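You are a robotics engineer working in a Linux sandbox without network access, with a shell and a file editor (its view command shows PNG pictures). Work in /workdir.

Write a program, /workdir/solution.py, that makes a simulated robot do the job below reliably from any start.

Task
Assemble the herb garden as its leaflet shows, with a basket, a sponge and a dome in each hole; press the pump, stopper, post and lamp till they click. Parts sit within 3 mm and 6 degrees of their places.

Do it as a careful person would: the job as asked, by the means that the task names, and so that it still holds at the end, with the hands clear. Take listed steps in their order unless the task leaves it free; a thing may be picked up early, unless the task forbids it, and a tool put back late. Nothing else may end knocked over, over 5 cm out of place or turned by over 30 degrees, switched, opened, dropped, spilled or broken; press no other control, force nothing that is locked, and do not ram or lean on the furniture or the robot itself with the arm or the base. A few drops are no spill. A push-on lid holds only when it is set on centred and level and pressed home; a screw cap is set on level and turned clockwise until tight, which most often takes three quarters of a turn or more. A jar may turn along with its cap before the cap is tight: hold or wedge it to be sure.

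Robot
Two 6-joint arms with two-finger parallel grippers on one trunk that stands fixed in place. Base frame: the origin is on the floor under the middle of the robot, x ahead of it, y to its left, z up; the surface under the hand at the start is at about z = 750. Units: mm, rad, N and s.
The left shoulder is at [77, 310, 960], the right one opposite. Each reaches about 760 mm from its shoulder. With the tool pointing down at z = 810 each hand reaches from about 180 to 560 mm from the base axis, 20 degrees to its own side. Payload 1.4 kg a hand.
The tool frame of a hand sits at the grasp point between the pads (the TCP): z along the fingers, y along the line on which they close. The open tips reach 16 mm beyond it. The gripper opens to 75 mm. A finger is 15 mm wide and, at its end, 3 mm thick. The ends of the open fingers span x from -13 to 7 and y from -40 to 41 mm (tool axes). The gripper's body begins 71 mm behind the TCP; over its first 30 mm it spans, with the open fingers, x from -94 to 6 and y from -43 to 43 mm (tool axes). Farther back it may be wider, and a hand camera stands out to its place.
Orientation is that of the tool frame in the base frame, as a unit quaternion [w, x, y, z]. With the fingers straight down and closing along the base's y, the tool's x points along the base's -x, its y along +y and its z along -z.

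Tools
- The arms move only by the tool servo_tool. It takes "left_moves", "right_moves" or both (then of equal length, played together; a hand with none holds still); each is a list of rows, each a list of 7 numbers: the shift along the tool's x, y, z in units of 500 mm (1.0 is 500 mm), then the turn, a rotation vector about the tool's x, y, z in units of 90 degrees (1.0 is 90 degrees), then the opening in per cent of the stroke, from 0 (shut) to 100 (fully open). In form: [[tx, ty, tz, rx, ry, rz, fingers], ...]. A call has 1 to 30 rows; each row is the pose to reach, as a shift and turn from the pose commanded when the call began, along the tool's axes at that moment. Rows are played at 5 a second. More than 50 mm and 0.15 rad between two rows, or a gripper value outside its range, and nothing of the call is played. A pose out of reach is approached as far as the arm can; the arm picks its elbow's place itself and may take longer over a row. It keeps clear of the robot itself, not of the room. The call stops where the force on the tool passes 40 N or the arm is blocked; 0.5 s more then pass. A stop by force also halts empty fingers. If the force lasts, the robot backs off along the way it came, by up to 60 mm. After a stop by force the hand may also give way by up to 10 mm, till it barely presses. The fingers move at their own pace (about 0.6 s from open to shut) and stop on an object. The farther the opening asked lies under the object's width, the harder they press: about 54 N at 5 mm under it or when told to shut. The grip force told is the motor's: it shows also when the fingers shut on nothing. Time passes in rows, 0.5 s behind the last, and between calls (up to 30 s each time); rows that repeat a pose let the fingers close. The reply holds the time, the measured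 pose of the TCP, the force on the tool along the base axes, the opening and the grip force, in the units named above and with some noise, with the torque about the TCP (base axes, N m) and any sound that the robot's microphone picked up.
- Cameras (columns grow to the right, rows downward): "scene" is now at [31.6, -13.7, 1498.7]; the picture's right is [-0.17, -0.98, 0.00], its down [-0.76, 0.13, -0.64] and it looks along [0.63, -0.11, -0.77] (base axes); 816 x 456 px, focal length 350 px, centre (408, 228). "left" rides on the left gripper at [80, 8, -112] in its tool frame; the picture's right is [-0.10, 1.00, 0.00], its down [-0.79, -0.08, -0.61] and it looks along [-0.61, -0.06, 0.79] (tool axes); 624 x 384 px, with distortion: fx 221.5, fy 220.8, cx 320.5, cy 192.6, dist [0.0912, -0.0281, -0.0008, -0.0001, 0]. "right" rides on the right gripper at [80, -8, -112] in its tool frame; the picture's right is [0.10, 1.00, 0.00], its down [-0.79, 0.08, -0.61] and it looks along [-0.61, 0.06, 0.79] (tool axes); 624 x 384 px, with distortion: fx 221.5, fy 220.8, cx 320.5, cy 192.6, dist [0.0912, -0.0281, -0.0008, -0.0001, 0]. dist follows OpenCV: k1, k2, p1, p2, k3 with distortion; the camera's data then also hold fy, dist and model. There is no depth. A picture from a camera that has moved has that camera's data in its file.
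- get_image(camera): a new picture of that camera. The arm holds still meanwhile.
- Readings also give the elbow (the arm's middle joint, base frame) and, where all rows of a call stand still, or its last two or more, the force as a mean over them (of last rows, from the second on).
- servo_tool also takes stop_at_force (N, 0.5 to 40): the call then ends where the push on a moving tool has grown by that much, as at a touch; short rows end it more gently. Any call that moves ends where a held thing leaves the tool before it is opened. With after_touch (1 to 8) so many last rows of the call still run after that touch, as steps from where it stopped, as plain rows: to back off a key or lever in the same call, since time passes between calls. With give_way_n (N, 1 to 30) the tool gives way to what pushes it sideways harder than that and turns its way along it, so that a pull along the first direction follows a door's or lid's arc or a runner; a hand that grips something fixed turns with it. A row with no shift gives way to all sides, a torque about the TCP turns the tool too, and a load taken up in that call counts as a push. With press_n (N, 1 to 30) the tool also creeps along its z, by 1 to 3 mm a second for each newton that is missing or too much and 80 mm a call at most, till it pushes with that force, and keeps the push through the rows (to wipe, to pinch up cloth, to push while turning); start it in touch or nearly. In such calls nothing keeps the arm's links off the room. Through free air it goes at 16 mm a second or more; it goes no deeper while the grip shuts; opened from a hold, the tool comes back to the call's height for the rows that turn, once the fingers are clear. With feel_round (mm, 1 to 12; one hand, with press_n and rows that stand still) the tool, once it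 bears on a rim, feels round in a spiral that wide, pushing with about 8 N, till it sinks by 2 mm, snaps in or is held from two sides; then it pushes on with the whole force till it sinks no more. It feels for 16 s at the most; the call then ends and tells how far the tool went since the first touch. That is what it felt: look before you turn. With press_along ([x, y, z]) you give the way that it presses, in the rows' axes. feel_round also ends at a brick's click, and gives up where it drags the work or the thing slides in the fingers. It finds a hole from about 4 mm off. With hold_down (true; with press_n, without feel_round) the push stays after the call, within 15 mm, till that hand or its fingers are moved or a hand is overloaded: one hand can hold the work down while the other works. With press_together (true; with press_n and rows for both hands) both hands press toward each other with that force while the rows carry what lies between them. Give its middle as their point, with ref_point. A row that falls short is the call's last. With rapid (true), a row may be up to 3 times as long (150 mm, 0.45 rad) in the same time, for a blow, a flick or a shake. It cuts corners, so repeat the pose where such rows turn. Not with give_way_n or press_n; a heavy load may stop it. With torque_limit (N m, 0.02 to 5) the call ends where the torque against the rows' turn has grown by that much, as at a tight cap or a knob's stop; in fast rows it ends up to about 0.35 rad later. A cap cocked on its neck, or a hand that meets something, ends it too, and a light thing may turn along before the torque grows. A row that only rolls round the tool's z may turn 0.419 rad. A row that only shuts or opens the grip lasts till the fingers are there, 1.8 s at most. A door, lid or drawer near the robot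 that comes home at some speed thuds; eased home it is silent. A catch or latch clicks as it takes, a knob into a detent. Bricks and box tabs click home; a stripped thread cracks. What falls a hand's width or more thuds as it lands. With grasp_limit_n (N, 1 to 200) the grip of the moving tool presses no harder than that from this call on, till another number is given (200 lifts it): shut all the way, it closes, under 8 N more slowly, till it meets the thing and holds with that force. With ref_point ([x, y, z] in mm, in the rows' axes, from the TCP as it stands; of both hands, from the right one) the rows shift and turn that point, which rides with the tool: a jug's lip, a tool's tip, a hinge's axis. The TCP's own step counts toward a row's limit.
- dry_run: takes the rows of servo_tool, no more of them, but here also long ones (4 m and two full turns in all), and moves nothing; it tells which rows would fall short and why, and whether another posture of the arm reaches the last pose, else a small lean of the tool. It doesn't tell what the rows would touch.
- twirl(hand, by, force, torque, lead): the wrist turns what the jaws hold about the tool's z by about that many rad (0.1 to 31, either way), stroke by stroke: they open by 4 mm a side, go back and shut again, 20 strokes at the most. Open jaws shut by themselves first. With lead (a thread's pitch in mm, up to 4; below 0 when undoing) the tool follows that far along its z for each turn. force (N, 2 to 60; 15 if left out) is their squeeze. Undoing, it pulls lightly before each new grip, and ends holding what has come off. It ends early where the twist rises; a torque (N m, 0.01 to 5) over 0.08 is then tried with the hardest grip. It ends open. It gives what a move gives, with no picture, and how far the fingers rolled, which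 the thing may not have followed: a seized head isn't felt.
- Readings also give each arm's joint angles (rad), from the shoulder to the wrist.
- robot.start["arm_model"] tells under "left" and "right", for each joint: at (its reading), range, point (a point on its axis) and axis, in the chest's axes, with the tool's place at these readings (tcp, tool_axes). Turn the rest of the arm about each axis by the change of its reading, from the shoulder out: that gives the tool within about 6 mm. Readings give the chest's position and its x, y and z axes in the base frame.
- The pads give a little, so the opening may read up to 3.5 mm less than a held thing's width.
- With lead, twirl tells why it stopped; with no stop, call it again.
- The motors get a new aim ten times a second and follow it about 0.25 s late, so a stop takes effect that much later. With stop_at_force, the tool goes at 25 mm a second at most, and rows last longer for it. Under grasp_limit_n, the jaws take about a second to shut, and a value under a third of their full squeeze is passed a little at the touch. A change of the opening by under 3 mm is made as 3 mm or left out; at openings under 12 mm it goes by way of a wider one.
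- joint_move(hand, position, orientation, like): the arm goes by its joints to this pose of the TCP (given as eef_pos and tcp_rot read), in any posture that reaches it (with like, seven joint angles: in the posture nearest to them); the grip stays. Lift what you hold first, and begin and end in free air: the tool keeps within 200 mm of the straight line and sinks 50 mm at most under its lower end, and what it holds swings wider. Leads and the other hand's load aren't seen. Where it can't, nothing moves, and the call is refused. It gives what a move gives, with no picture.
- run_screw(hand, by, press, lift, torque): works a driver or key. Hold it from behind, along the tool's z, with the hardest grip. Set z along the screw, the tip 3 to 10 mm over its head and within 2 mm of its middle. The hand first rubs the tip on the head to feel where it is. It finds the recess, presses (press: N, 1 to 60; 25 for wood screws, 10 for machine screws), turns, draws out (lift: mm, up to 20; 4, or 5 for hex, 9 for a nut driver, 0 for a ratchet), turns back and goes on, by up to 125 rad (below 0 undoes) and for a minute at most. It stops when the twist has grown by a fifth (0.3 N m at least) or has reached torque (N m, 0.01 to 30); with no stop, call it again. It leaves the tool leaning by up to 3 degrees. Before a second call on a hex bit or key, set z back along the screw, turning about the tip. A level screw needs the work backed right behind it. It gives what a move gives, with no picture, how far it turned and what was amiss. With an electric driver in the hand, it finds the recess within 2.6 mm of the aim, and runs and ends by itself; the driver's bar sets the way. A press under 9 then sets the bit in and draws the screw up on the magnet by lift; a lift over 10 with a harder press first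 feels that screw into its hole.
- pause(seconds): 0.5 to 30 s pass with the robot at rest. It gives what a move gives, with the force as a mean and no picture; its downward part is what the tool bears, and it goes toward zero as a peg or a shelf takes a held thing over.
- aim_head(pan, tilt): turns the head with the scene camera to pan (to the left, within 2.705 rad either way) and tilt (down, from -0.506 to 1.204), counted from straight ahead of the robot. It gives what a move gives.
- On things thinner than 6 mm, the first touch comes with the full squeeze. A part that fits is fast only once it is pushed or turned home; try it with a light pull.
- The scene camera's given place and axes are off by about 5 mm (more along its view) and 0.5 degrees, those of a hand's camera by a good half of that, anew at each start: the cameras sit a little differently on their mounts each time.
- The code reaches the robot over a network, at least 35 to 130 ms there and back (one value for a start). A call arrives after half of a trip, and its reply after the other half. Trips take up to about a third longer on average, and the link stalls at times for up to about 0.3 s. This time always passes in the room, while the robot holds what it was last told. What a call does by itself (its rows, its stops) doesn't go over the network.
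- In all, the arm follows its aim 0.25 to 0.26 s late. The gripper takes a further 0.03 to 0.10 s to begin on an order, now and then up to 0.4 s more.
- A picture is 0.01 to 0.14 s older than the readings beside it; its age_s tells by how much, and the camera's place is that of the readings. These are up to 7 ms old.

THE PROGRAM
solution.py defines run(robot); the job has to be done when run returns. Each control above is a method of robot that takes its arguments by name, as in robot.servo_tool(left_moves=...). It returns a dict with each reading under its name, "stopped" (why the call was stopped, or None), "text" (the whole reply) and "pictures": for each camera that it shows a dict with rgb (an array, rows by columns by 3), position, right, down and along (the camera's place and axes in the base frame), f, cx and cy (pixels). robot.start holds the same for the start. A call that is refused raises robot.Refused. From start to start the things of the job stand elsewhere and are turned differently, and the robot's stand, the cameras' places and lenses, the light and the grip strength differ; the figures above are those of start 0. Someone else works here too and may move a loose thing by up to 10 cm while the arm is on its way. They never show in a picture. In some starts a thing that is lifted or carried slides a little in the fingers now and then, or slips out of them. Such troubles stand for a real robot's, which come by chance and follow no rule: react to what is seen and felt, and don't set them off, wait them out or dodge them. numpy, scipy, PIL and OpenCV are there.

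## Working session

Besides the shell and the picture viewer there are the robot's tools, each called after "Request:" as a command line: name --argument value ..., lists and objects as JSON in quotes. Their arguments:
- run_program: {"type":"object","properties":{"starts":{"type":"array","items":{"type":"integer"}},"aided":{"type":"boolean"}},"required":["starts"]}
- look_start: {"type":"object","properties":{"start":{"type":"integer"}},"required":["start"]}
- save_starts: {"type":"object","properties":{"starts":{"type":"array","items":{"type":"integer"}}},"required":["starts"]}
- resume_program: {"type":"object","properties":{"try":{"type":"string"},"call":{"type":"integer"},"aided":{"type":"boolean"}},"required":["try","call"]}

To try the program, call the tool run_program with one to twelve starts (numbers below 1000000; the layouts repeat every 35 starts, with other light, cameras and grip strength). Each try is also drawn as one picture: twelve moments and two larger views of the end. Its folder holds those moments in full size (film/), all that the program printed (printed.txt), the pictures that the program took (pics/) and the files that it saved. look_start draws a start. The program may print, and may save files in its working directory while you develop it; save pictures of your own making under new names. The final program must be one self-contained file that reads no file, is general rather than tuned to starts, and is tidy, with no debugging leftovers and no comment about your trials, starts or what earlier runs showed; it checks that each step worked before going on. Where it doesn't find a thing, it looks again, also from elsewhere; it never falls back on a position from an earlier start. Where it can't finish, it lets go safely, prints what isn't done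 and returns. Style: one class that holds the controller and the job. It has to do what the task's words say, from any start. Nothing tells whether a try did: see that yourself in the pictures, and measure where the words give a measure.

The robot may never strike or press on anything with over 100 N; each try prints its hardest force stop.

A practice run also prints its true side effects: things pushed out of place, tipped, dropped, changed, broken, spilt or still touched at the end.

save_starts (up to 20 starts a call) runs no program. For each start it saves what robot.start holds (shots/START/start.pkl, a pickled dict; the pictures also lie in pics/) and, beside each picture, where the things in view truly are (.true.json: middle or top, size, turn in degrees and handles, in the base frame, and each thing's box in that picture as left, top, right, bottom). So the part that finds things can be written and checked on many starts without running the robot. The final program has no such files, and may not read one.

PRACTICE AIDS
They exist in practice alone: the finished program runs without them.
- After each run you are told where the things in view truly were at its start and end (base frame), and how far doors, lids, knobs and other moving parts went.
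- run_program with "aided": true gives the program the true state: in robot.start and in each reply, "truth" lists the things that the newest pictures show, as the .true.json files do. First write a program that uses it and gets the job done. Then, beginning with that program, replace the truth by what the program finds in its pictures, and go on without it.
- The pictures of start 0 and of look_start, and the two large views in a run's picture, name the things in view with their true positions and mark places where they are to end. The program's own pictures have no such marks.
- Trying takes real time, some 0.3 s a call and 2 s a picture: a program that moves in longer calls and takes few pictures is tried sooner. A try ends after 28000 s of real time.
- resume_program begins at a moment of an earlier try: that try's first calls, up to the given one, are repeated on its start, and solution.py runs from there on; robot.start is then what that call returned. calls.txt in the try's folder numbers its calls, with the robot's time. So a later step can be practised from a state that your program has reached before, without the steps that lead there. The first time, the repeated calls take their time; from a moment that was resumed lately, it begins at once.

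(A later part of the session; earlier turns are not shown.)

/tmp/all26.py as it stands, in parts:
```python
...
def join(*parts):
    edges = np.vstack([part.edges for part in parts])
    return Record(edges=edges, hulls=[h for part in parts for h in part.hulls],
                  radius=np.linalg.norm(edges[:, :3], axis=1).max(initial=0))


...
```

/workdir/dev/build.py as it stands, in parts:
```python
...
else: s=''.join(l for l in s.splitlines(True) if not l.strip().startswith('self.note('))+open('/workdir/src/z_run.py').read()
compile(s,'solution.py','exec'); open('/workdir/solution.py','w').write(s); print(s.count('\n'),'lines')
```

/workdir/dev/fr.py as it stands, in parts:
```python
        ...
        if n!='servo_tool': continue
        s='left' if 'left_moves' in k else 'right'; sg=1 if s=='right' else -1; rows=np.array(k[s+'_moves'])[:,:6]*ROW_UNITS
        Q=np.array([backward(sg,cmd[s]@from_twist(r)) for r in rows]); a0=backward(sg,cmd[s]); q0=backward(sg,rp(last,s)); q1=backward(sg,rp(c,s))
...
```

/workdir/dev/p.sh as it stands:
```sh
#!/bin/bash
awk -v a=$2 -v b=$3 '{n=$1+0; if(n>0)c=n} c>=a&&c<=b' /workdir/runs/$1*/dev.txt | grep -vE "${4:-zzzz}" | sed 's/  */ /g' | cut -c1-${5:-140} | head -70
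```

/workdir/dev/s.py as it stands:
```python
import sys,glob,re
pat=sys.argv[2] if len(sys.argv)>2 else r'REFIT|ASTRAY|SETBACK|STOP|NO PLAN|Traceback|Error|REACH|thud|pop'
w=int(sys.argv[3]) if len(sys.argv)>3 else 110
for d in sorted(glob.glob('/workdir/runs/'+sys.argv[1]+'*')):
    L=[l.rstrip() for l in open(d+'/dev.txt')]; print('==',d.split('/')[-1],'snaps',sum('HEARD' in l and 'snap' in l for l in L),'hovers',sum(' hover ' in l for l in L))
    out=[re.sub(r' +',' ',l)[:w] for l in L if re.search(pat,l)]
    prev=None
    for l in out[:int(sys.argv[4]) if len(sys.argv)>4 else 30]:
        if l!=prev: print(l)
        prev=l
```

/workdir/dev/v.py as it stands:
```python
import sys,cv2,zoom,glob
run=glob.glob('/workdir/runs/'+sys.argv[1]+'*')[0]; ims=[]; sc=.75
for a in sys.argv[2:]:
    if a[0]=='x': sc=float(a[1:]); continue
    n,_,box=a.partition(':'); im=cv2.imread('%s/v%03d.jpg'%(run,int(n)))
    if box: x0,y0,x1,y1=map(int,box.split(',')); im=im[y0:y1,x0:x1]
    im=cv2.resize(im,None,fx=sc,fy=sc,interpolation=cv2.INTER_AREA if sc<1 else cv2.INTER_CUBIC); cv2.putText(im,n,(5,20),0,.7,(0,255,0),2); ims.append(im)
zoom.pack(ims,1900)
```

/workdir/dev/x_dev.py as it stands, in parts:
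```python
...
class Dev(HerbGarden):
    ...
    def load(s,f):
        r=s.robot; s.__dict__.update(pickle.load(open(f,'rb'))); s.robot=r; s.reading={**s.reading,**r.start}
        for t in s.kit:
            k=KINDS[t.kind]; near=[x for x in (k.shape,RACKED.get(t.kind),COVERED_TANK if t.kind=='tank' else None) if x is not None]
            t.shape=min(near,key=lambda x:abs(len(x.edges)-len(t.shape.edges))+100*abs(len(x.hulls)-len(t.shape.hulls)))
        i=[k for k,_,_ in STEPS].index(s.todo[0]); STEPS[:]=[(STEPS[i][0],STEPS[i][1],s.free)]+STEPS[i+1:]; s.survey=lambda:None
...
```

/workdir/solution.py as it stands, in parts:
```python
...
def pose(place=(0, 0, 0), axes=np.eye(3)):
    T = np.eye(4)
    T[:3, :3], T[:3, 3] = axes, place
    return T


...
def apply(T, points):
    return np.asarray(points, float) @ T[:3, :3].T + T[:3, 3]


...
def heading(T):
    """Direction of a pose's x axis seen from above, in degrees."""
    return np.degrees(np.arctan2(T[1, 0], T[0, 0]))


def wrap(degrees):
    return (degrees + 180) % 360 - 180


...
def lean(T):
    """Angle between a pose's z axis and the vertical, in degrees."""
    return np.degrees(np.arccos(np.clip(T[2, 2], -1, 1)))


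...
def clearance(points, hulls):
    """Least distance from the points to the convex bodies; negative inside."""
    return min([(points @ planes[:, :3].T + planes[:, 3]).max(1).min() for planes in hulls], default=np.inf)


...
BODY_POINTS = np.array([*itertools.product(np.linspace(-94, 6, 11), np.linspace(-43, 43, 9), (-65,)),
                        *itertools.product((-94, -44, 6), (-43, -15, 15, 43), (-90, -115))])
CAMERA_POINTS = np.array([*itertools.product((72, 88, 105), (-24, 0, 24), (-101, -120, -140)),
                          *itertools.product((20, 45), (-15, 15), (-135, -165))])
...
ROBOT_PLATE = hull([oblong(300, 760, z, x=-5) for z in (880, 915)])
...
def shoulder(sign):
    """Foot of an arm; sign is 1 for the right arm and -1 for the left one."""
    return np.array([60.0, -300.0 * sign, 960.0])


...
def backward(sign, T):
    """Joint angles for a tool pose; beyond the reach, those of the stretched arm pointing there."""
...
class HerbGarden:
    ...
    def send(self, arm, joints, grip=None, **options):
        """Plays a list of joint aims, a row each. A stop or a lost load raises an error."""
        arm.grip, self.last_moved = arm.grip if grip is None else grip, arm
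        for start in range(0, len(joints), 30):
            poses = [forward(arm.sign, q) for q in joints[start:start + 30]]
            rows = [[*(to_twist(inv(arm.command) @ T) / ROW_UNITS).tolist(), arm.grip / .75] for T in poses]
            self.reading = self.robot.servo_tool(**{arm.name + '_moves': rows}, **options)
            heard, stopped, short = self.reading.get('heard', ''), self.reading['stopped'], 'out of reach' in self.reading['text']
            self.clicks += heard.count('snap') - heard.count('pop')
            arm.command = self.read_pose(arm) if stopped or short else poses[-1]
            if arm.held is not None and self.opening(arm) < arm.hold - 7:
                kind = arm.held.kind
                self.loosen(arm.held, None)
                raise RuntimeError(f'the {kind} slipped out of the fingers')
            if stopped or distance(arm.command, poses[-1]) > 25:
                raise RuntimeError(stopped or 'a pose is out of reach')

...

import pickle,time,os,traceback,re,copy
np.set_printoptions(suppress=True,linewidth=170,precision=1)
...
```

View /workdir/dev/m.png

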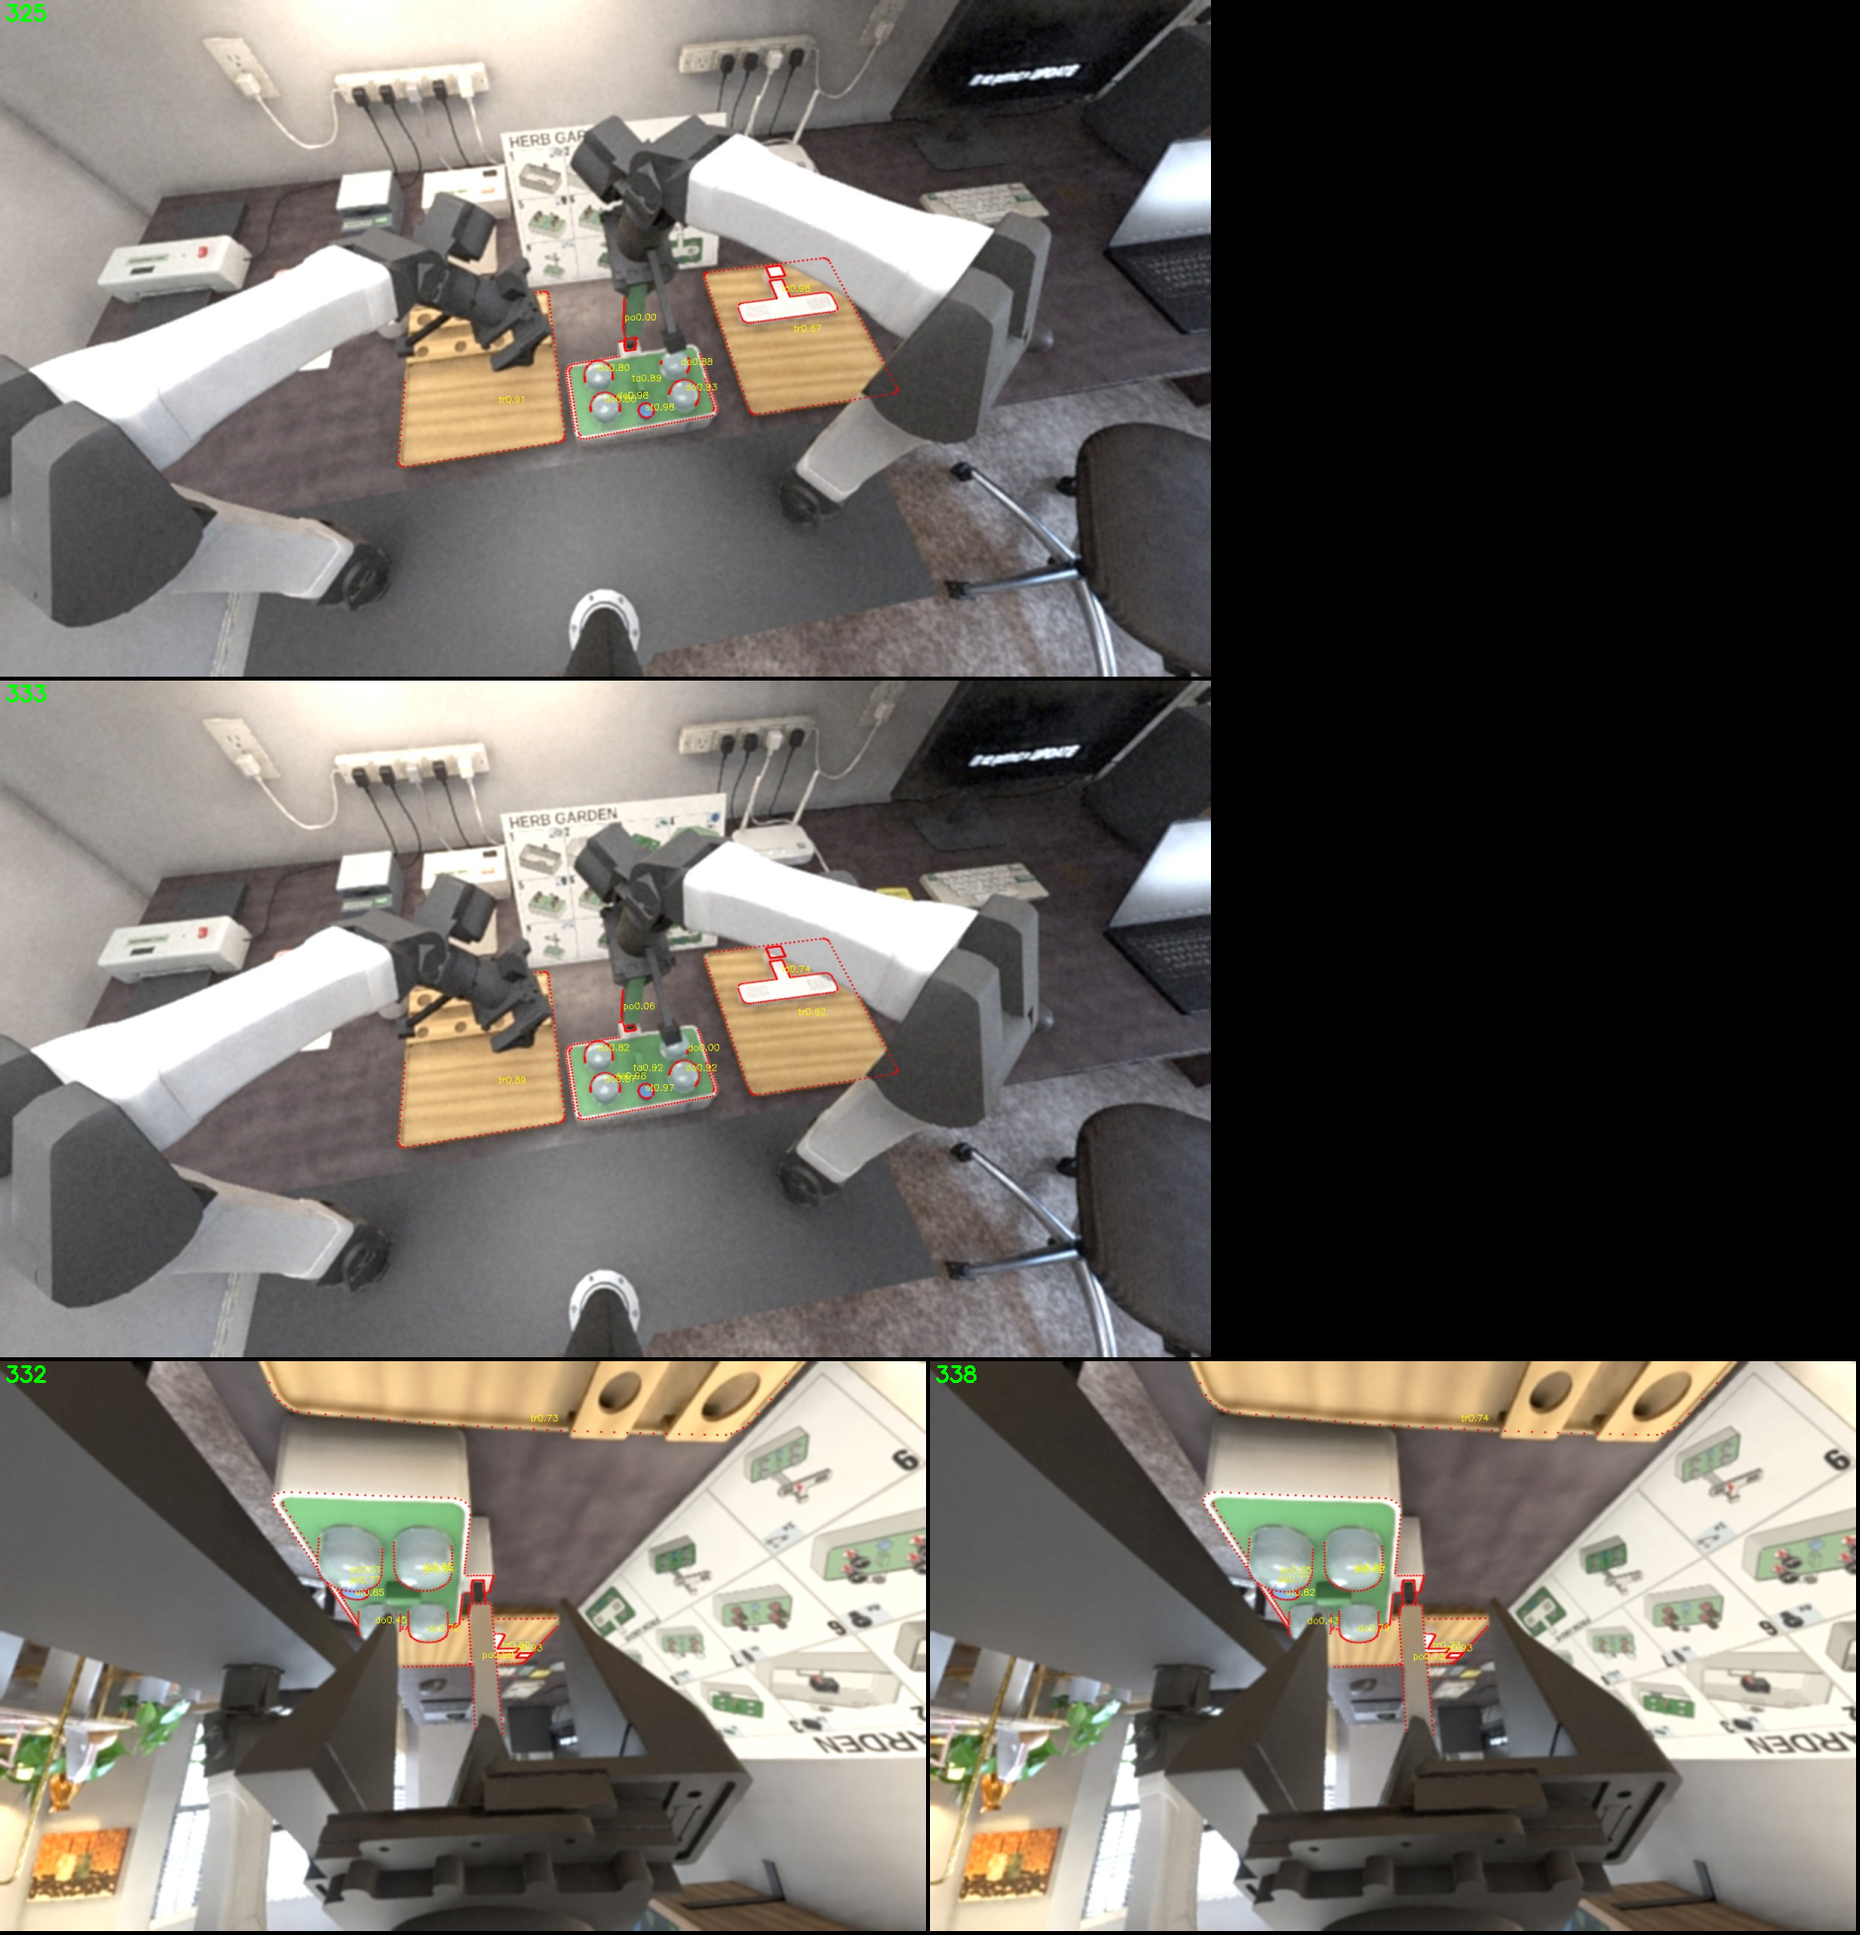

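```bash
cd /workdir/dev; python3 - <<'E'
import pickle,numpy as np
st,log=pickle.load(open('/workdir/runs/023_start156/log.pkl','rb'))
for i in (351,362):
    t=log[i-1][2]['truth']
    print(i,[(x['name'].split()[-1],x['centre'],x['tilt'],x['yaw']) for x in t if x['name'].split()[-1] not in('basket','sponge')])
for i in range(353,362):
    n,k,c=log[i-1]
    print(i,len(k['right_moves']),c['time_s'],c['right_eef_pos'],c['right_force'],c['right_moment'],c.get('heard'))
print(log[357][2]['text'][:600])
E
grep -h -B1 -A1 "press .*snap" ../runs/02[23]*/dev.txt | grep snap | grep press | sed 's/  */ /g' | awk '{print}' | cut -c1-100 | sort -k3 -n | tail -60; ls ../runs/023_start156/film; cat ../runs/023_start156/printed.txt | head
```

```text
351 [('tank', [291.0, -113.0, 798.0], 0, -89.0), ('deck', [276.0, -114.0, 831.0], 0, -89.0), ('dome', [247.0, -48.0, 841.0], 0, -42.0), ('dome', [305.0, -47.0, 841.0], 0, -133.0), ('dome', [247.0, -181.0, 841.0], 0, -13.0), ('dome', [305.0, -180.0, 841.0], 0, -129.0), ('stopper', [234.0, -114.0, 825.0], 0, -44.0), ('post', [358.0, -112.0, 917.0], 0, -89.0)]
362 [('tank', [291.0, -113.0, 798.0], 0, -89.0), ('deck', [276.0, -114.0, 831.0], 0, -89.0), ('dome', [327.0, 47.0, 798.0], 90, 164.0), ('dome', [305.0, -47.0, 841.0], 0, -133.0), ('dome', [248.0, -181.0, 841.0], 0, -13.0), ('dome', [306.0, -180.0, 841.0], 0, -129.0), ('stopper', [234.0, -114.0, 825.0], 0, -44.0), ('post', [358.0, -112.0, 916.0], 0, -89.0)]
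353 3 735.8 [358.5, -120.0, 1022.2] [3.2, 2.9, 3.9] [-0.07, 0.07, -0.03] None
354 5 737.4 [357.4, -120.1, 1020.0] [0.3, -0.1, 4.2] [-0.01, -0.01, 0.04] None
355 5 739.0 [357.8, -120.5, 1019.1] [2.4, 1.0, 10.5] [0.02, -0.05, -0.01] None
356 5 740.6 [356.9, -119.9, 1018.1] [-0.4, -1.2, 14.4] [0.06, -0.09, 0.04] None
357 4 742.0 [358.6, -119.2, 1017.2] [0.2, 1.2, 18.6] [0.07, -0.06, 0.04] None
358 4 743.4 [358.6, -122.4, 1012.1] [1.4, 1.7, 21.2] [0.15, -0.19, 0.01] snap
359 14 746.8 [359.6, -119.5, 1018.9] [-1.4, -0.2, 0.2] [0.0, -0.08, -0.04] None
360 5 748.3 [358.6, -120.9, 1049.0] [-5.2, -3.7, -5.3] [0.05, -0.05, -0.01] None
361 26 754.3 [488.0, -444.0, 829.9] [0.9, -1.0, 0.4] [0.03, 0.03, 0.02] None
time_s: 743.4
left_eef_pos: [154.4, 554.7, 1005.5]
left_tcp_rot: [0.058, -0.52, 0.852, 0.025]
left_force: [0.9, 1.2, 2.4]
left_moment: [0.02, 0.0, 0.1]
left_opening: 74.7
left_finger_force: 0.0
left_joint angles: [-1.216, 0.054, 0.0, 1.655, 1.309, 1.539, -0.117]
left_elbow: [72.0, 332.1, 1224.1]
right_eef_pos: [358.6, -122.4, 1012.1]
right_tcp_rot: [0.218, -0.27, 0.936, 0.053]
right_force: [1.4, 1.7, 21.2]
right_moment: [0.15, -0.19, 0.01]
right_opening: 0.0
right_finger_force: 27.8
right_joint angles: [0.545, 0.042, 0.0, 1.676, 0.972, 1.581, -0.019]
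right_elbow: [85.9, -284.0, 1223.9]
right j
385 press 19 r [-57.5 -16.6 -63.2 | -5.6 18.9 -0.1] F [4.1 0.3 3.4] op 0.0 snap 
388 press 19 r [-42.1 -23.5 -46.1 | -7.5 13.8 0.1] F [3. 2. 3.6] op 0.0 snap 
389 press 19 r [ -4.1 -1.3 -1.9 | -0.4 1.2 -0.0] F [ 0.3 1.3 17.6] op 0.0 snap 
425 press 19 r [ -4.0 -1.3 -1.0 | -0.3 0.8 -0.2] F [-2.8 -0.3 16.7] op 0.0 snap 
425 press 19 r [ -5.6 1.1 -2.9 | 0.0 1.5 0.3] F [-0.2 -0.1 17.2] op 0.0 snap 
433 press 19 r [ -3.7 -3.0 -0.3 | -0.9 1.0 -0.0] F [-0.6 -0.3 16.8] op 0.0 snap 
544 press 19 r [ -2.3 -1.1 0.4 | -0.2 0.5 0.0] F [ 0.4 1.6 16.7] op 0.0 snap 
 52 press 23 l [ 1.9 0.7 -1.2 | 0.3 -0.7 0.1] F [ 2. -2.6 22.6] op 16.2 snap 
 52 press 23 r [ 0.2 0.2 -0.0 | -0.2 -0.1 -0.0] F [ 0.5 2. 19.7] op 16.4 snap 
 53 press 23 l [ -1.8 -1.1 -2.1 | -0.2 0.2 0.0] F [-1. 1. 21.9] op 16.2 snap 
 54 press 23 r [ 1.2 0.3 -0.4 | 0.0 -0.2 0.1] F [ 0.3 1.2 21.1] op 16.2 snap 
 55 press 23 l [ -1.8 -0.4 -1.6 | -0.1 0.4 -0.1] F [-1.9 1.9 21.3] op 16.3 snap 
 55 press 23 r [ 0.9 1.1 0.3 | 0.2 -0.2 0.1] F [ 0.2 -0.6 21.7] op 16.2 snap 
 56 press 23 r [ 0.6 -0.2 1.7 | -0.0 -0.3 0.1] F [-0.1 -0.4 21.9] op 16.3 snap 
 56 press 23 r [ 0.9 0.2 -0.5 | 0.2 -0.4 0.2] F [-0.6 1.4 20.5] op 16.0 snap 
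 57 press 23 r [ 0.2 0.2 2.0 | -0.0 -0.0 0.0] F [-2.5 -0.3 21.6] op 16.2 snap 
 65 press 23 l [ -3.3 1.6 0.8 | 0.3 0.5 0.3] F [-1.4 3.2 23.7] op 16.0 snap 
 65 press 23 r [ 1.8 0.0 0.7 | -0.2 -0.5 0.1] F [ 0.7 -0.7 21.6] op 16.2 snap 
 67 press 23 l [ -4.0 1.4 -1.7 | 0.3 0.8 -0.1] F [ 2.2 -3.4 23.4] op 16.3 snap 
 71 press 23 l [ -2.4 -0.1 -2.0 | 0.1 0.5 -0.1] F [-0.8 0. 21.2] op 16.2 snap 
 98 press 23 r [ 0.1 -0.8 -1.1 | -0.0 -0.1 0.1] F [ 2.3 0.7 21.3] op 15.4 snap 
100 press 23 r [ 0.4 0.8 1.4 | 0.2 -0.2 -0.2] F [-0.4 0.3 22.7] op 0.0 snap 
105 press 23 r [ 0.6 1.1 1.6 | 0.2 0.0 -0.1] F [ 0.5 0.4 22.7] op 0.0 snap 
110 press 23 r [ 0.7 0.9 -2.7 | 0.2 -0.1 0.2] F [ 1.2 0.1 20.1] op 0.0 snap 
124 press 23 r [ -0.9 0.9 -0.8 | 0.1 0.2 0.0] F [-0.3 -0.2 21.8] op 0.0 snap 
131 press 23 l [ -2.1 1.0 -2.7 | 0.3 0.8 0.0] F [ 0. 0.7 22.5] op 0.0 snap 
147 press 23 r [ 0.1 0.1 -0.6 | 0.2 -0.0 -0.1] F [-1.3 1.4 20.7] op 0.0 snap 
187 press 23 r [ 0.4 -0.4 -0.7 | -0.2 -0.1 -0.0] F [-0.7 0.2 19.8] op 15.9 snap 
237 press 23 r [ -0.7 0.4 0.0 | 0.1 0.1 0.1] F [ 2. 2.1 19.1] op 0.0 snap 
358 press 23 r [ -0.2 -2.5 -5.7 | -0.9 0.5 -0.2] F [ 1.4 1.7 21.2] op 0.0 snap 
360 press 23 r [ -2.0 -1.5 -4.1 | -0.2 1.0 -0.0] F [-0.3 0.5 20.1] op 0.0 snap 
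368 press 23 r [ -1.7 -2.1 -6.0 | -0.9 1.0 0.0] F [-1.2 0.1 18.5] op 0.0 snap 
383 press 23 r [ -3.7 -2.0 -4.1 | -1.0 1.2 0.1] F [ 0.5 0.1 18.2] op 31.7 snap 
384 press 23 r [ -5.4 -3.0 -6.2 | -0.8 1.7 -0.2] F [-0.3 0. 18.8] op 0.0 snap 
385 press 23 r [ -5.2 -2.2 -6.2 | -1.4 1.8 0.3] F [ 0.5 1.3 19.3] op 31.6 snap 
388 press 23 r [ 6.3 -3.4 -3.6 | -1.1 -0.9 -0.6] F [ 0.2 0.1 19.6] op 0.0 snap 
390 press 23 r [ -5.3 -0.9 -6.0 | -0.4 1.8 0.2] F [-0.4 0.8 19.2] op 31.6 snap 
393 press 23 r [ -4.7 -1.0 -4.2 | -0.4 1.2 0.2] F [ 1.6 1.3 21.9] op 0.0 snap 
393 press 23 r [ -5.0 -2.2 -6.2 | -1.1 1.6 0.4] F [-1. -1.2 17.2] op 31.7 snap 
400 press 23 r [ -8.2 -5.2 -9.1 | -1.8 2.4 -0.2] F [-0.9 -1.1 19.3] op 0.0 snap 
405 press 23 r [ -6.1 0.4 -6.4 | -0.4 2.0 0.6] F [ 0.3 2. 20.8] op 31.7 snap 
406 press 23 r [ -5.1 -2.1 -7.9 | -1.2 1.6 0.3] F [ 1.8 1.2 20.8] op 31.6 snap 
408 press 23 r [ -5.4 -1.3 -4.9 | -0.6 1.7 -0.1] F [ 1.9 2. 20.9] op 31.6 snap 
415 press 23 r [ -6.9 0.2 -9.6 | -0.0 2.2 0.3] F [ 1. 0.6 19.2] op 31.7 snap 
416 press 23 r [ -5.9 0.4 -7.0 | -0.5 2.0 0.3] F [-1.1 -0.6 18.7] op 31.6 snap 
417 press 23 r [ -6.0 -0.3 -6.0 | -0.4 1.8 0.3] F [ 0.8 2.5 21.5] op 31.7 snap 
418 press 23 r [ -6.9 -0.4 -8.0 | -0.8 1.9 0.4] F [ 1. 1.1 19.1] op 31.5 snap 
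419 press 23 r [ -4.7 -1.2 -6.0 | -0.6 1.6 0.0] F [ 0.1 -0.4 18.6] op 31.6 snap 
422 press 23 r [ -4.6 -3.5 -7.5 | -1.3 1.7 -0.1] F [ 0.5 -0.7 19.1] op 31.7 snap 
424 press 23 r [ -7.3 1.6 -7.4 | -0.1 2.0 0.7] F [ 0.4 0.6 18.6] op 31.7 snap 
431 press 23 r [ -6.7 -0.6 -8.3 | -0.5 2.2 0.7] F [ 1. 1.6 21.1] op 31.8 snap 
453 press 23 r [ -5.8 -0.8 -5.9 | -0.4 1.9 0.3] F [ 0.5 1.2 18.3] op 31.7 snap 
455 press 23 r [ -6.4 0.3 -9.2 | -0.1 2.2 0.4] F [-0.4 0.5 18.3] op 31.6 snap 
461 press 23 r [ -5.3 -1.0 -7.4 | -0.6 2.0 0.2] F [-0.5 1.8 19.4] op 31.6 snap 
572 press 23 r [ -3.3 -1.3 -5.4 | -0.4 1.6 -0.2] F [-0.7 0.7 19.3] op 0.0 snap 
572 press 23 r [ -6.0 -1.3 -8.2 | -0.7 2.2 0.2] F [ 0.5 1. 17.7] op 31.6 snap 
598 press 23 r [ -5.4 0.3 -6.5 | -0.1 2.0 0.1] F [ 0.3 0.6 17.8] op 31.5 snap 
 69 press 27 r [ -1.5 -0.5 -1.6 | -0.2 0.2 0.1] F [ 0.6 1.4 24.8] op 15.9 snap 
386 press 27 r [ -5.6 -0.5 -8.7 | -0.5 2.1 0.4] F [ 2.5 0.9 21.6] op 31.7 snap 
432 press 27 r [ -6.5 -1.0 -8.1 | -0.6 2.2 0.3] F [ 2.5 3.6 25. ] op 31.8 snap 
00_0s.png
01_50s.png
02_81s.png
03_119s.png
04_163s.png
05_234s.png
06_300s.png
07_421s.png
08_531s.png
09_694s.png
10_774s.png
11_813s.png
```

```bash
cd /workdir/dev; ls ../runs/023_start156 | grep -v '^v\|^state'; python3 s.py 023_start156; cat mv.py | head -30; grep -l "press 19 r.*-57.5\|press 19 r.*-42.1" ../runs/02[23]*/dev.txt
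```

```text
calls.txt
dev.txt
film
film.png
log.pkl
looks.pkl
pics
printed.txt
solution.py
== 023_start156 snaps 4 hovers 18
 30 REFIT pump 0.41 -> 0.53 [ 0.3 0.0 -1.4 | 0.1 -1.0 -0.3]
102 REFIT basket 0.50 -> 0.65 [ 0.5 0.0 -1.4 | -0.2 -0.5 0.1]
184 REFIT sponge 0.61 -> 0.75 [ -5.8 -2.5 8.0 | 0.6 2.4 -0.8]
242 REFIT sponge 0.60 -> 0.75 [ -5.8 -2.4 8.1 | 1.4 2.1 -2.0]
252 REFIT dome 0.69 -> 0.78 [ -0.2 -0.0 1.1 | -0.0 -0.0 -0.1]
270 REFIT dome 0.60 -> 0.88 [ -1.9 0.1 -0.2 | 0.1 0.2 -0.1]
# true moves of things between calls
import pickle,sys,glob,numpy as np
for d in sorted(glob.glob('/workdir/runs/'+sys.argv[1]+'*')):
    st,log=pickle.load(open(d+'/log.pkl','rb')); prev=st['truth']; out=[]
    for i,(n,k,c) in enumerate(log):
        t=c.get('truth')
        if not t: continue
        hands=[np.array(c[a+'_eef_pos']) for a in ('left','right') if a+'_eef_pos' in c] or hands
        if len(t)==len(prev) and all(a['name']==b['name'] for a,b in zip(t,prev)):
            for a,b in zip(prev,t):
                m=np.linalg.norm(np.subtract(a['centre'],b['centre']))
                if m>6 and min(np.linalg.norm(h-b['centre']) for h in hands)>(130 if 'tank' in a['name'] or 'post' in a['name'] else 45) and abs(a['centre'][2]-b['centre'][2])<1000: out.append('%d %s %s->%s tilt %s'%(i+1,a['name'].split()[-1],np.int32(a['centre']),np.int32(b['centre']),b.get('tilt')))
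        prev=t
    print('==',d.split('/')[-1]); print('\n'.join(out[:int(sys.argv[2]) if len(sys.argv)>2 else 8]))
```

```bash
cd /workdir/dev; python3 - <<'E'
import pickle,glob,numpy as np
# moves of things between consecutive truth lists with no hand near during the interval
for d in sorted(glob.glob('/workdir/runs/02[23]*')):
    st,log=pickle.load(open(d+'/log.pkl','rb')); prev=st['truth']; out=[]; path=[]; 
    for i,(n,k,c) in enumerate(log):
        if 'left_eef_pos' in c: path+= [np.array(c['left_eef_pos']),np.array(c['right_eef_pos'])]
        t=c.get('truth')
        if not t: continue
        for b in t:
            same=[a for a in prev if a['name'].split()[-1]==b['name'].split()[-1]]
            if len(same)!=sum(a['name'].split()[-1]==b['name'].split()[-1] for a in t) or not same: continue
            a=min(same,key=lambda a:np.linalg.norm(np.subtract(a['centre'],b['centre'])))
            m=np.linalg.norm(np.subtract(a['centre'],b['centre']))
            if m>20 and path and min(np.linalg.norm(h-b['centre']) for h in path)>70 and (b['name'].split()[-1] not in('tank','post')) :
                out.append('%d %s %s->%s t%s'%(i+1,b['name'].split()[-1],np.int32(a['centre']),np.int32(b['centre']),b.get('tilt')))
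        prev=t; path=path[-2:]
    print(d.split('/')[-1],'; '.join(out[:3]))
E
grep -nE "press 19 r +\[-(57.5|42.1)" ../runs/02[23]*/dev.txt | cut -c1-80
```

```text
022_start129 
022_start132 
022_start133 
022_start136 297 dome [402 251 792]->[395 307 792] t0
022_start139 260 dome [352 323 792]->[270 297 792] t0
022_start141 
022_start142 
022_start143 
022_start144 74 dome [402 -44 792]->[305 -41 792] t0
022_start145 25 pump [320 145 795]->[354 195 795] t0
022_start146 
022_start147 
023_start132 
023_start133 
023_start148 
023_start149 
023_start150 
023_start151 
023_start152 
023_start153 
023_start154 
023_start155 72 pump [ 400 -208  777]->[ 358 -180  777] t0; 73 pump [ 358 -180  777]->[ 340 -167  777] t0
023_start156 358 dome [306 -47 841]->[294  55 798] t90; 359 dome [294  55 798]->[327  47 798] t90
023_start157 
```

```bash
cd /workdir/dev; cat > bd.py <<'E'
# rows refused for the robot's body: asked pose against the reached one
import pickle,glob,sys,re,numpy as np
src=open('/workdir/solution.py').read().split('import pickle,time')[0]; exec(src)
np.set_printoptions(suppress=True,linewidth=170,precision=1)
for d in sorted(glob.glob('/workdir/runs/0[12]*')):
    try: st,log=pickle.load(open(d+'/log.pkl','rb'))
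    except Exception: continue
    out=[]
    for i,(n,k,c) in enumerate(log):
        if n=='servo_tool' and "robot's body" in c['text']:
            side='left' if 'left_moves' in k else 'right'; sg=1 if side=='right' else -1
            w,x,y,z=c[side+'_tcp_rot']; T=pose(c[side+'_eef_pos'],Rotation.from_quat([x,y,z,w]).as_matrix()); q=backward(sg,T)
            B=apply(T,BODY_POINTS); j=np.argmin([clearance(b[None],[ROBOT_PLATE]) for b in B])
            out.append('  %d %s %s yaw %.0f tilt %.0f q %s body gap %.0f at %s op %.0f'%(i+1,side[0],T[:3,3],wrap(heading(T)+180),180-lean(T),np.round(q,2).tolist(),clearance(B,[ROBOT_PLATE]),B[j],c[side+'_opening']))
            last=c['text']
    if out: print(d.split('/')[-1]); print('\n'.join(out[:4]))
print(last[last.index('of reach')-100:][:500])
E
python3 bd.py
```

```text
021_start132
  34 r [209.4  56.3 825.2] yaw 89 tilt 4 q [1.2, 0.67, 1.55, 0.87, 1.53, -0.35] body gap 22 at [167.4  47.  890.4] op 52
  35 r [209.3  56.2 825.2] yaw 89 tilt 4 q [1.2, 0.67, 1.55, 0.87, 1.53, -0.35] body gap 22 at [167.3  46.9 890.4] op 52
  45 r [210.3  56.9 817.6] yaw 89 tilt 4 q [1.2, 0.68, 1.56, 0.85, 1.53, -0.36] body gap 23 at [168.3  47.3 882.8] op 52
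  51 r [210.   57.3 817.8] yaw 89 tilt 4 q [1.2, 0.68, 1.56, 0.85, 1.53, -0.36] body gap 23 at [167.9  47.6 883. ] op 52
021_start133
  90 r [265.4 115.5 818. ] yaw 153 tilt 2 q [1.21, 0.86, 1.26, 1.0, 1.58, -1.46] body gap 15 at [160.3 118.5 905.9] op 46
  91 r [265.3 115.4 817.9] yaw 153 tilt 2 q [1.21, 0.86, 1.26, 1.0, 1.58, -1.46] body gap 15 at [160.2 118.5 905.8] op 46
  97 r [266.2 115.5 814.1] yaw 153 tilt 2 q [1.21, 0.86, 1.27, 0.99, 1.59, -1.45] body gap 15 at [160.3 118.3 926.7] op 46
  103 r [266.5 115.5 816.5] yaw 153 tilt 2 q [1.21, 0.86, 1.26, 0.99, 1.59, -1.46] body gap 16 at [160.6 118.  929.1] op 46
021_start134
  29 l [216.5 143.2 805.4] yaw -90 tilt 1 q [0.9, 0.19, 2.37, 0.58, 1.55, -0.68] body gap 29 at [173.6  50.3 872.1] op 52
023_start132
  34 r [215.6  56.6 831.1] yaw 89 tilt 4 q [1.18, 0.67, 1.52, 0.9, 1.53, -0.37] body gap 29 at [173.8  47.4 896.5] op 71
  40 r [219.1  50.2 829.7] yaw 89 tilt 27 q [1.1, 0.37, 2.03, 0.33, 1.35, -0.41] body gap 32 at [176.9  16.2 886. ] op 71
023_start149
  236 r [ 241.4 -234.7  875.6] yaw 14 tilt 13 q [0.32, -0.28, 2.47, 0.72, 1.56, 0.08] body gap 61 at [ 206.3 -201.6  963.1] op 24
  244 r [ 241.3 -234.8  881.3] yaw 14 tilt 14 q [0.32, -0.3, 2.47, 0.74, 1.56, 0.07] body gap 60 at [ 204.7 -202.2  968.4] op 24
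  245 r [ 241.2 -234.8  881.2] yaw 14 tilt 14 q [0.32, -0.3, 2.47, 0.74, 1.56, 0.07] body gap 60 at [ 204.8 -202.2  968.4] op 24
  253 r [ 239.7 -235.2  885.1] yaw 14 tilt 14 q [0.32, -0.32, 2.46, 0.76, 1.56, 0.07] body gap 58 at [ 203.  -202.6  972.1] op 24
023_start157
  29 l [220.8 148.4 805.9] yaw -92 tilt 1 q [0.89, 0.2, 2.36, 0.59, 1.57, -0.71] body gap 31 at [175.6  54.9 870.1] op 55
: [0.888, 0.202, 0.0, 2.365, 0.593, 1.571, -0.714]
left_elbow: [106.0, 243.0, 1219.2]
left hand out of reach, approached as far as the arm can: row 6 (row 6: the arm would meet the robot's body; short by 3.0 mm and 0.0 rad)
right_eef_pos: [147.7, -560.3, 1006.5]
right_tcp_rot: [0.048, 0.516, 0.855, -0.026]
right_force: [1.6, -2.1, 1.7]
right_moment: [-0.03, 0.02, -0.05]
right_opening: 32.7
right_finger_force: 0.1
right_joint angles: [-1.236, 0.08, 0.0, 1.623, 1.332, 1.55, -0.148]
right_elbow: [7
```

```bash
cd /workdir/dev; ./p.sh 023_start149 225 262 ' look |true' 130 | head -50; grep -c . ../runs/023_start149/dev.txt; grep -E "PLAN|SETBACK" ../runs/023_start149/dev.txt | tail -12 | sed 's/  */ /g' | cut -c1-130; cat ../runs/023_start149/printed.txt
```

```text
225 confirm sponge 0.66
227 down r [ -2.0 -0.3 -4.0 | -0.1 0.1 0.0] F [-2.3 -1.9 0.4] op 47.0 
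234 hover r [ 0.2 0.3 -0.1 | 0.2 0.0 0.1] F [-0.4 -0.1 0.4] op 24.1 ERR [ 0.7 -1. 1. ]
235 in 36 r [ -1.3 -0.8 35.3 | -0.2 0.6 -0.4] F [-0.6 -0.1 3.5] op 24.1 ERR [ 1.4 -1. 0.4]
236 REACH can: row 1 (row 1: the arm would meet the robot's body; short by 10.0 mm and 0.017 rad) right joints allow a turn about
236 SETBACK a pose is out of reach
243 hover r [ -0.1 -0.4 -0.6 | -0.1 0.1 -0.2] F [1.9 0.4 0. ] op 24.1 ERR [ 1.4 -0.6 -0.4]
244 REACH can: row 2 (row 2: the arm would meet the robot's body; short by 3.0 mm and 0.0 rad) right joints allow a turn about th
244 in 36 r [ -0.4 -0.4 40.6 | -0.0 0.1 0.0] F [-0.3 0.9 1.7] op 24.1 ERR [ 2. -0.6 -0.2]
245 REACH can: row 1 (row 1: the arm would meet the robot's body; short by 15.0 mm and 0.017 rad) right joints allow a turn about
245 SETBACK a pose is out of reach
252 hover r [ 0.3 0.5 -1.0 | 0.1 0.1 0.1] F [1.9 1.5 0.4] op 24.1 ERR [ 1.6 -0.8 -0.7]
253 REACH can: row 2 (row 2: the arm would meet the robot's body; short by 7.0 mm and 0.0 rad) right joints allow a turn about th
253 in 36 r [ -1.8 -0.6 44.3 | -0.1 0.1 0.1] F [-0.8 0.8 1.9] op 24.1 ERR [ 1.5 -0.8 -0.4]
258 hover r [ -0.6 -0.5 -1.0 | 0.0 0.2 0.1] F [-2.3 -1.1 -0.8] op 24.1 ERR [ 1.7 -0.9 0.3]
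259 REACH can: row 2 (row 2: the arm would meet the robot's body; short by 7.0 mm and 0.0 rad) right joints allow a turn about th
259 in 36 r [ -1.6 -0.7 43.3 | -0.1 0.4 -0.0] F [-0.4 0.7 0.9] op 24.1 ERR [ 1.9 -0. -0.3]
284
119 PLAN basket left at [504.8 84.7 774. ] to [ 258.6 -228. 787.4] yaw -30 -> -76 tilt 36 36 aside 0 0.5s
137 PLAN basket left at [503.7 226.6 774. ] to [319.6 -97.1 787.4] yaw -14 -> -61 tilt 18 18 aside 0 0.4s
154 PLAN basket left at [504.4 155.2 774. ] to [261.3 -96. 787.3] yaw -14 -> -61 tilt 12 12 aside 0 0.3s
171 PLAN sponge left at [431.1 225.2 774. ] to [319.3 -96.9 789.8] yaw -14 -> -61 tilt 24 24 aside 0 0.1s
187 PLAN sponge left at [432.6 154.6 774. ] to [261.1 -96.3 789.8] yaw -13 -> -61 tilt 18 18 aside 0 0.1s
204 PLAN sponge right at [433.6 83.8 774. ] to [ 317. -229.2 789.9] yaw 43 -> 14 tilt 30 30 aside 0 0.2s
223 PLAN sponge right at [434.3 13. 774. ] to [ 259.4 -227.6 790.1] yaw 33 -> 14 tilt 18 18 aside 0 0.1s
236 SETBACK a pose is out of reach
245 SETBACK a pose is out of reach
266 SETBACK a pose is out of reach
287 SETBACK a pose is out of reach
335 SETBACK the sponge does not go into its seat
Not done: 1 x sponge, 4 x dome, 1 x post, 1 x lamp (the sponge does not go into its seat).
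```

```bash
cd /workdir/dev; cat > sh.py <<'E'
# camera-to-shoulder distance of all commanded rows
import pickle,glob,sys,re,numpy as np
src=open('/workdir/solution.py').read().split('import pickle,time')[0]; exec(src)
np.set_printoptions(suppress=True,linewidth=170,precision=1)
R=[]
for d in sorted(glob.glob('/workdir/runs/02*')):
    try: st,log=pickle.load(open(d+'/log.pkl','rb'))
    except Exception: continue
    for i,(n,k,c) in enumerate(log):
        if n=='servo_tool':
            side='left' if 'left_moves' in k else 'right'; sg=1 if side=='right' else -1
            w,x,y,z=c[side+'_tcp_rot']; T=pose(c[side+'_eef_pos'],Rotation.from_quat([x,y,z,w]).as_matrix())
            P=apply(T,CAMERA_POINTS); r=np.linalg.norm((P-shoulder(sg))[:,:2],axis=1); j=r.argmin()
            R.append((r[j],P[j,2],"robot's body" in c['text'],d.split('/')[-1],i+1,side[0],P[j]))
R.sort(key=lambda a:a[0]); seen=set()
for r in R[:400]:
    key=(r[3],r[2],round(r[0]/6))
    if key not in seen: seen.add(key); print('%.0f z %.0f'%r[:2],*r[2:])
    if len(seen)>28: break
E
python3 sh.py
```

```text
52 z 1004 False 023_start149 318 r [ 111.4 -295.9 1004.2]
52 z 1003 True 023_start149 320 r [ 111.7 -296.  1003.4]
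57 z 1019 False 023_start149 240 r [ 116.7 -294.  1018.9]
57 z 992 True 023_start149 244 r [ 117.1 -294.8  991.7]
63 z 1108 False 022_start141 296 r [ 121.3 -284.7 1107.7]
74 z 972 False 023_start132 332 r [ 132.1 -284.1  971.8]
75 z 984 False 022_start142 243 r [ 133.9 -312.2  984.2]
75 z 1018 False 023_start132 336 r [ 133.4 -284.3 1017.7]
75 z 1118 False 023_start152 248 r [ 134.8 -293.7 1117.8]
75 z 999 False 022_start142 247 r [ 134.1 -288.1  999.3]
83 z 979 False 022_start132 505 r [ 141.2 -283.6  979.3]
86 z 997 False 021_start129 423 r [ 131.  -252.   996.9]
86 z 958 False 023_start148 335 r [ 132.6 -253.4  957.8]
87 z 1001 False 021_start137 327 r [ 142.6 -273.5 1000.9]
87 z 959 False 023_start149 84 r [ 145.9 -286.2  959.5]
87 z 1037 False 022_start132 378 r [ 145.2 -282.3 1037.4]
87 z 979 False 021_start137 334 r [ 142.7 -272.8  979.3]
87 z 995 False 023_start148 326 r [ 133.1 -252.5  994.7]
87 z 960 False 023_start149 85 r [ 146.2 -284.9  960.3]
89 z 998 False 021_start138 250 r [ 148.5 -309.   998.4]
90 z 1037 False 023_start132 301 r [ 147.7 -280.6 1037.5]
90 z 1007 False 021_start135 260 r [ 145.1 -270.6 1006.8]
90 z 953 False 021_start130 263 r [ 149.6 -288.8  952.8]
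90 z 975 False 023_start153 338 r [ 142.4 -262.8  974.8]
91 z 958 False 022_start129 349 r [ 135.9 -249.7  958.3]
91 z 997 False 022_start144 269 r [ 151.  -304.6  997.4]
93 z 1002 False 023_start152 246 r [ 152.  -313.  1001.6]
93 z 941 False 023_start133 361 r [ 152.2 -288.5  941.1]
93 z 1001 False 023_start153 348 r [ 144.9 -262.1 1001.3]
```

```bash
cd /workdir/dev; ./p.sh 023_start133 1 101 ' look |true| find|discover|hover|REFIT' 130 | head -60
```

```text
 11 slide right 30/30
 14 confirm tank 0.76
 16 confirm tank 0.76
 17 down r [ 0.9 1.6 -0.2 | 0.3 0.0 0.1] F [0.1 0. 2.1] op 35.0 
 22 slid r [ 31.0 -7.7 1.8 | -1.6 -5.4 -0.1] F [ 8.8 -6.5 6.7] op 12.0 
 23 slid r [ 4.4 3.4 -2.0 | -0.1 -1.1 0.0] F [ 3.7 -2.7 5. ] op 12.0 
 27 confirm tank 0.76
 27 PLAN pump right at [274.8 -5.6 774. ] to [ 290. -219.8 756. ] yaw 89 -> 91 tilt 0 0 aside 0 0.0s
 30 confirm pump 0.68
 32 confirm pump 0.68
 34 down r [ -2.0 -2.6 -4.9 | -0.6 0.4 0.3] F [-1.9 -1.9 0.4] op 55.0 
 38 STOP stopped in row 15 (right hand): the force on the tool passed its limit at 40 N (the readings are from after the stop); th
 38 SETBACK stopped in row 15 (right hand): the force on the tool passed its limit at 40 N (the readings are from after the stop);
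 42 confirm tank 0.10
 42 SETBACK the tank is not where it was
 54 in -2 r [ 0.3 -1.5 6.2 | -0.4 -0.1 -0.0] F [-1.6 -0.3 8.5] op 31.2 ERR [ 0.3 -2.1 4.7]
 60 in -2 r [ 3.3 0.9 11.6 | 0.1 -0.6 -0.1] F [-1.6 0.6 12.9] op 31.2 ERR [ 1.1 -3. 4.1]
 65 in -2 r [ 2.6 0.9 10.9 | 0.2 -0.7 -0.3] F [-2. 0. 12.4] op 31.2 ERR [ 0.2 -3. 3.4]
 70 in -2 r [ 2.8 1.2 10.5 | 0.2 -0.7 0.0] F [-2.9 -0.9 13.6] op 31.2 ERR [ 0.5 -1.9 3. ]
 81 in -2 r [ 2.8 -2.0 5.3 | -0.6 -0.7 -0.1] F [-1.1 0.3 8.9] op 31.0 ERR [ 0.7 -2.6 3.8]
 90 in -2 r [ 0.6 -0.6 5.7 | -0.2 -0.4 0.0] F [-1.8 0.5 9.5] op 31.2 ERR [ 0.4 -2.1 3.2]
 99 SETBACK the pump does not go into its seat
101 slide right 7/7
```

```bash
cd /workdir/dev; ./p.sh 023_start133 34 56 'zzz' 170 | head -40; python3 - <<'E'
import pickle,numpy as np
st,log=pickle.load(open('/workdir/runs/023_start133/log.pkl','rb'))
for i in range(34,45):
    n,k,c=log[i-1]; t=c.get('truth') or []
    print(i,n,c.get('right_eef_pos'),c.get('right_force'),[(x['name'].split()[-1],x['centre'],x['tilt'],x['yaw']) for x in t if x['name'].split()[-1] in('tank','pump')])
print(log[37][2]['stopped'])
E
python3 v.py 023_start133 37 42 x0.6
```

```text
 34 down r [ -2.0 -2.6 -4.9 | -0.6 0.4 0.3] F [-1.9 -1.9 0.4] op 55.0 
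 37 look r [ 0.6 -0.1 -0.5 | -0.0 -0.1 -0.1] held [ -0.6 0.0 -0.8 | 0.0 -0.5 -0.1] 0.67 w[1. 0.6 0.3] ba41 pu67
 38 STOP stopped in row 15 (right hand): the force on the tool passed its limit at 40 N (the readings are from after the stop); the commanded pose is now the measured one
 38 SETBACK stopped in row 15 (right hand): the force on the tool passed its limit at 40 N (the readings are from after the stop); the commanded pose is now the measured 
 40 look r [ -1.2 1.1 1.1 | 0.1 -0.1 0.2] held [ 0.1 -0.0 -0.5 | 0.1 0.2 -0.1] 0.47 w[-1.2 1.3 1.7] tr32 ta09 sp19 pu47
 42 look r [ 2.2 2.5 4.7 | 0.4 -0.7 0.1] held [ 0.1 -0.0 -0.3 | 0.1 0.1 -0.1] 0.48 w[3.8 3.3 5.5] tr21 ta05 sp13 pu48
 42 confirm tank 0.10
 42 find tank 0.73 [ 368.2 -253.5 750. ] -90/0
 discover 2.8s
 42 SETBACK the tank is not where it was
 45 look r [ -1.3 -0.6 -5.2 | -0.1 0.8 -0.1] held [ 0.1 -0.0 -0.2 | 0.0 0.1 -0.1] 0.51 w[-3. -0.9 -5. ] tr32 ta84 sp31 pu50
 47 REFIT pump 0.43 -> 0.58 [ -1.8 -0.2 3.4 | 0.0 -0.4 0.0]
 47 look r [ -1.0 4.2 2.0 | -0.1 -0.2 0.0] held [ 0.0 0.1 -0.1 | 0.0 -0.1 0.0] 0.50 w[-0.8 3.8 1.8] ta55 pu50
 53 look r [ -0.2 -0.6 -0.1 | -0.1 0.1 0.0] held [ 0.1 0.0 0.2 | 0.0 0.2 -0.0] 0.51 w[-0.5 -1. -0.5] ta51 pu51
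 53 hover r [ -0.5 -0.8 -0.9 | -0.2 0.1 0.2] F [-0.6 -0.2 -0.9] op 31.2 ERR [ 0.5 -2.5 5.6]
 54 in -2 r [ 0.3 -1.5 6.2 | -0.4 -0.1 -0.0] F [-1.6 -0.3 8.5] op 31.2 ERR [ 0.3 -2.1 4.7]
 56 look r [ 0.1 -0.6 -0.0 | -0.1 -0.1 -0.1] held [ 0.3 -0.0 0.4 | -0.0 0.5 -0.0] 0.62 w[ 0.3 -1.1 -0.5] ta58 pu62
34 servo_tool [266.8, -0.9, 799.6] [-1.9, -1.9, 0.4] [('tank', [382.0, -257.0, 798.0], 0, -90.0), ('pump', [270.0, -5.0, 795.0], 0, -90.0)]
35 servo_tool [266.9, -0.7, 799.3] [-0.9, -0.3, 1.5] [('tank', [382.0, -257.0, 798.0], 0, -90.0), ('pump', [267.0, -5.0, 795.0], 0, -90.0)]
36 servo_tool [266.8, -0.2, 837.9] [0.1, -1.1, -3.0] [('tank', [382.0, -257.0, 798.0], 0, -90.0), ('pump', [268.0, -4.0, 833.0], 0, -90.0)]
37 get_image None None [('tank', [382.0, -257.0, 798.0], 0, -90.0), ('pump', [268.0, -4.0, 833.0], 0, -90.0)]
38 servo_tool [294.7, -212.9, 847.8] [-0.6, -0.2, 0.9] [('tank', [382.0, -257.0, 798.0], 0, -90.0), ('pump', [292.0, -212.0, 846.0], 1, -89.0)]
39 servo_tool [294.8, -212.9, 847.8] [-0.6, 0.4, 0.8] [('tank', [382.0, -257.0, 798.0], 0, -90.0), ('pump', [292.0, -212.0, 846.0], 1, -89.0)]
40 get_image None None [('tank', [382.0, -257.0, 798.0], 0, -90.0), ('pump', [292.0, -212.0, 846.0], 1, -89.0)]
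41 servo_tool [291.7, -215.0, 842.3] [-8.0, 4.9, 33.1] [('tank', [382.0, -257.0, 798.0], 0, -90.0), ('pump', [292.0, -212.0, 846.0], 2, -89.0)]
42 get_image None None [('tank', [382.0, -257.0, 798.0], 0, -90.0), ('pump', [292.0, -212.0, 846.0], 2, -89.0)]
43 servo_tool [294.2, -213.4, 845.7] [-5.1, 4.4, 26.9] [('tank', [382.0, -257.0, 798.0], 0, -90.0), ('pump', [292.0, -212.0, 846.0], 2, -89.0)]
44 servo_tool [290.7, -218.5, 850.1] [-0.2, 1.6, -2.5] [('tank', [382.0, -257.0, 798.0], 0, -90.0), ('pump', [289.0, -218.0, 848.0], 1, -89.0)]
stopped in row 15 (right hand): the force on the tool passed its limit at 40 N (the readings are from after the stop); the commanded pose is now the measured one
```

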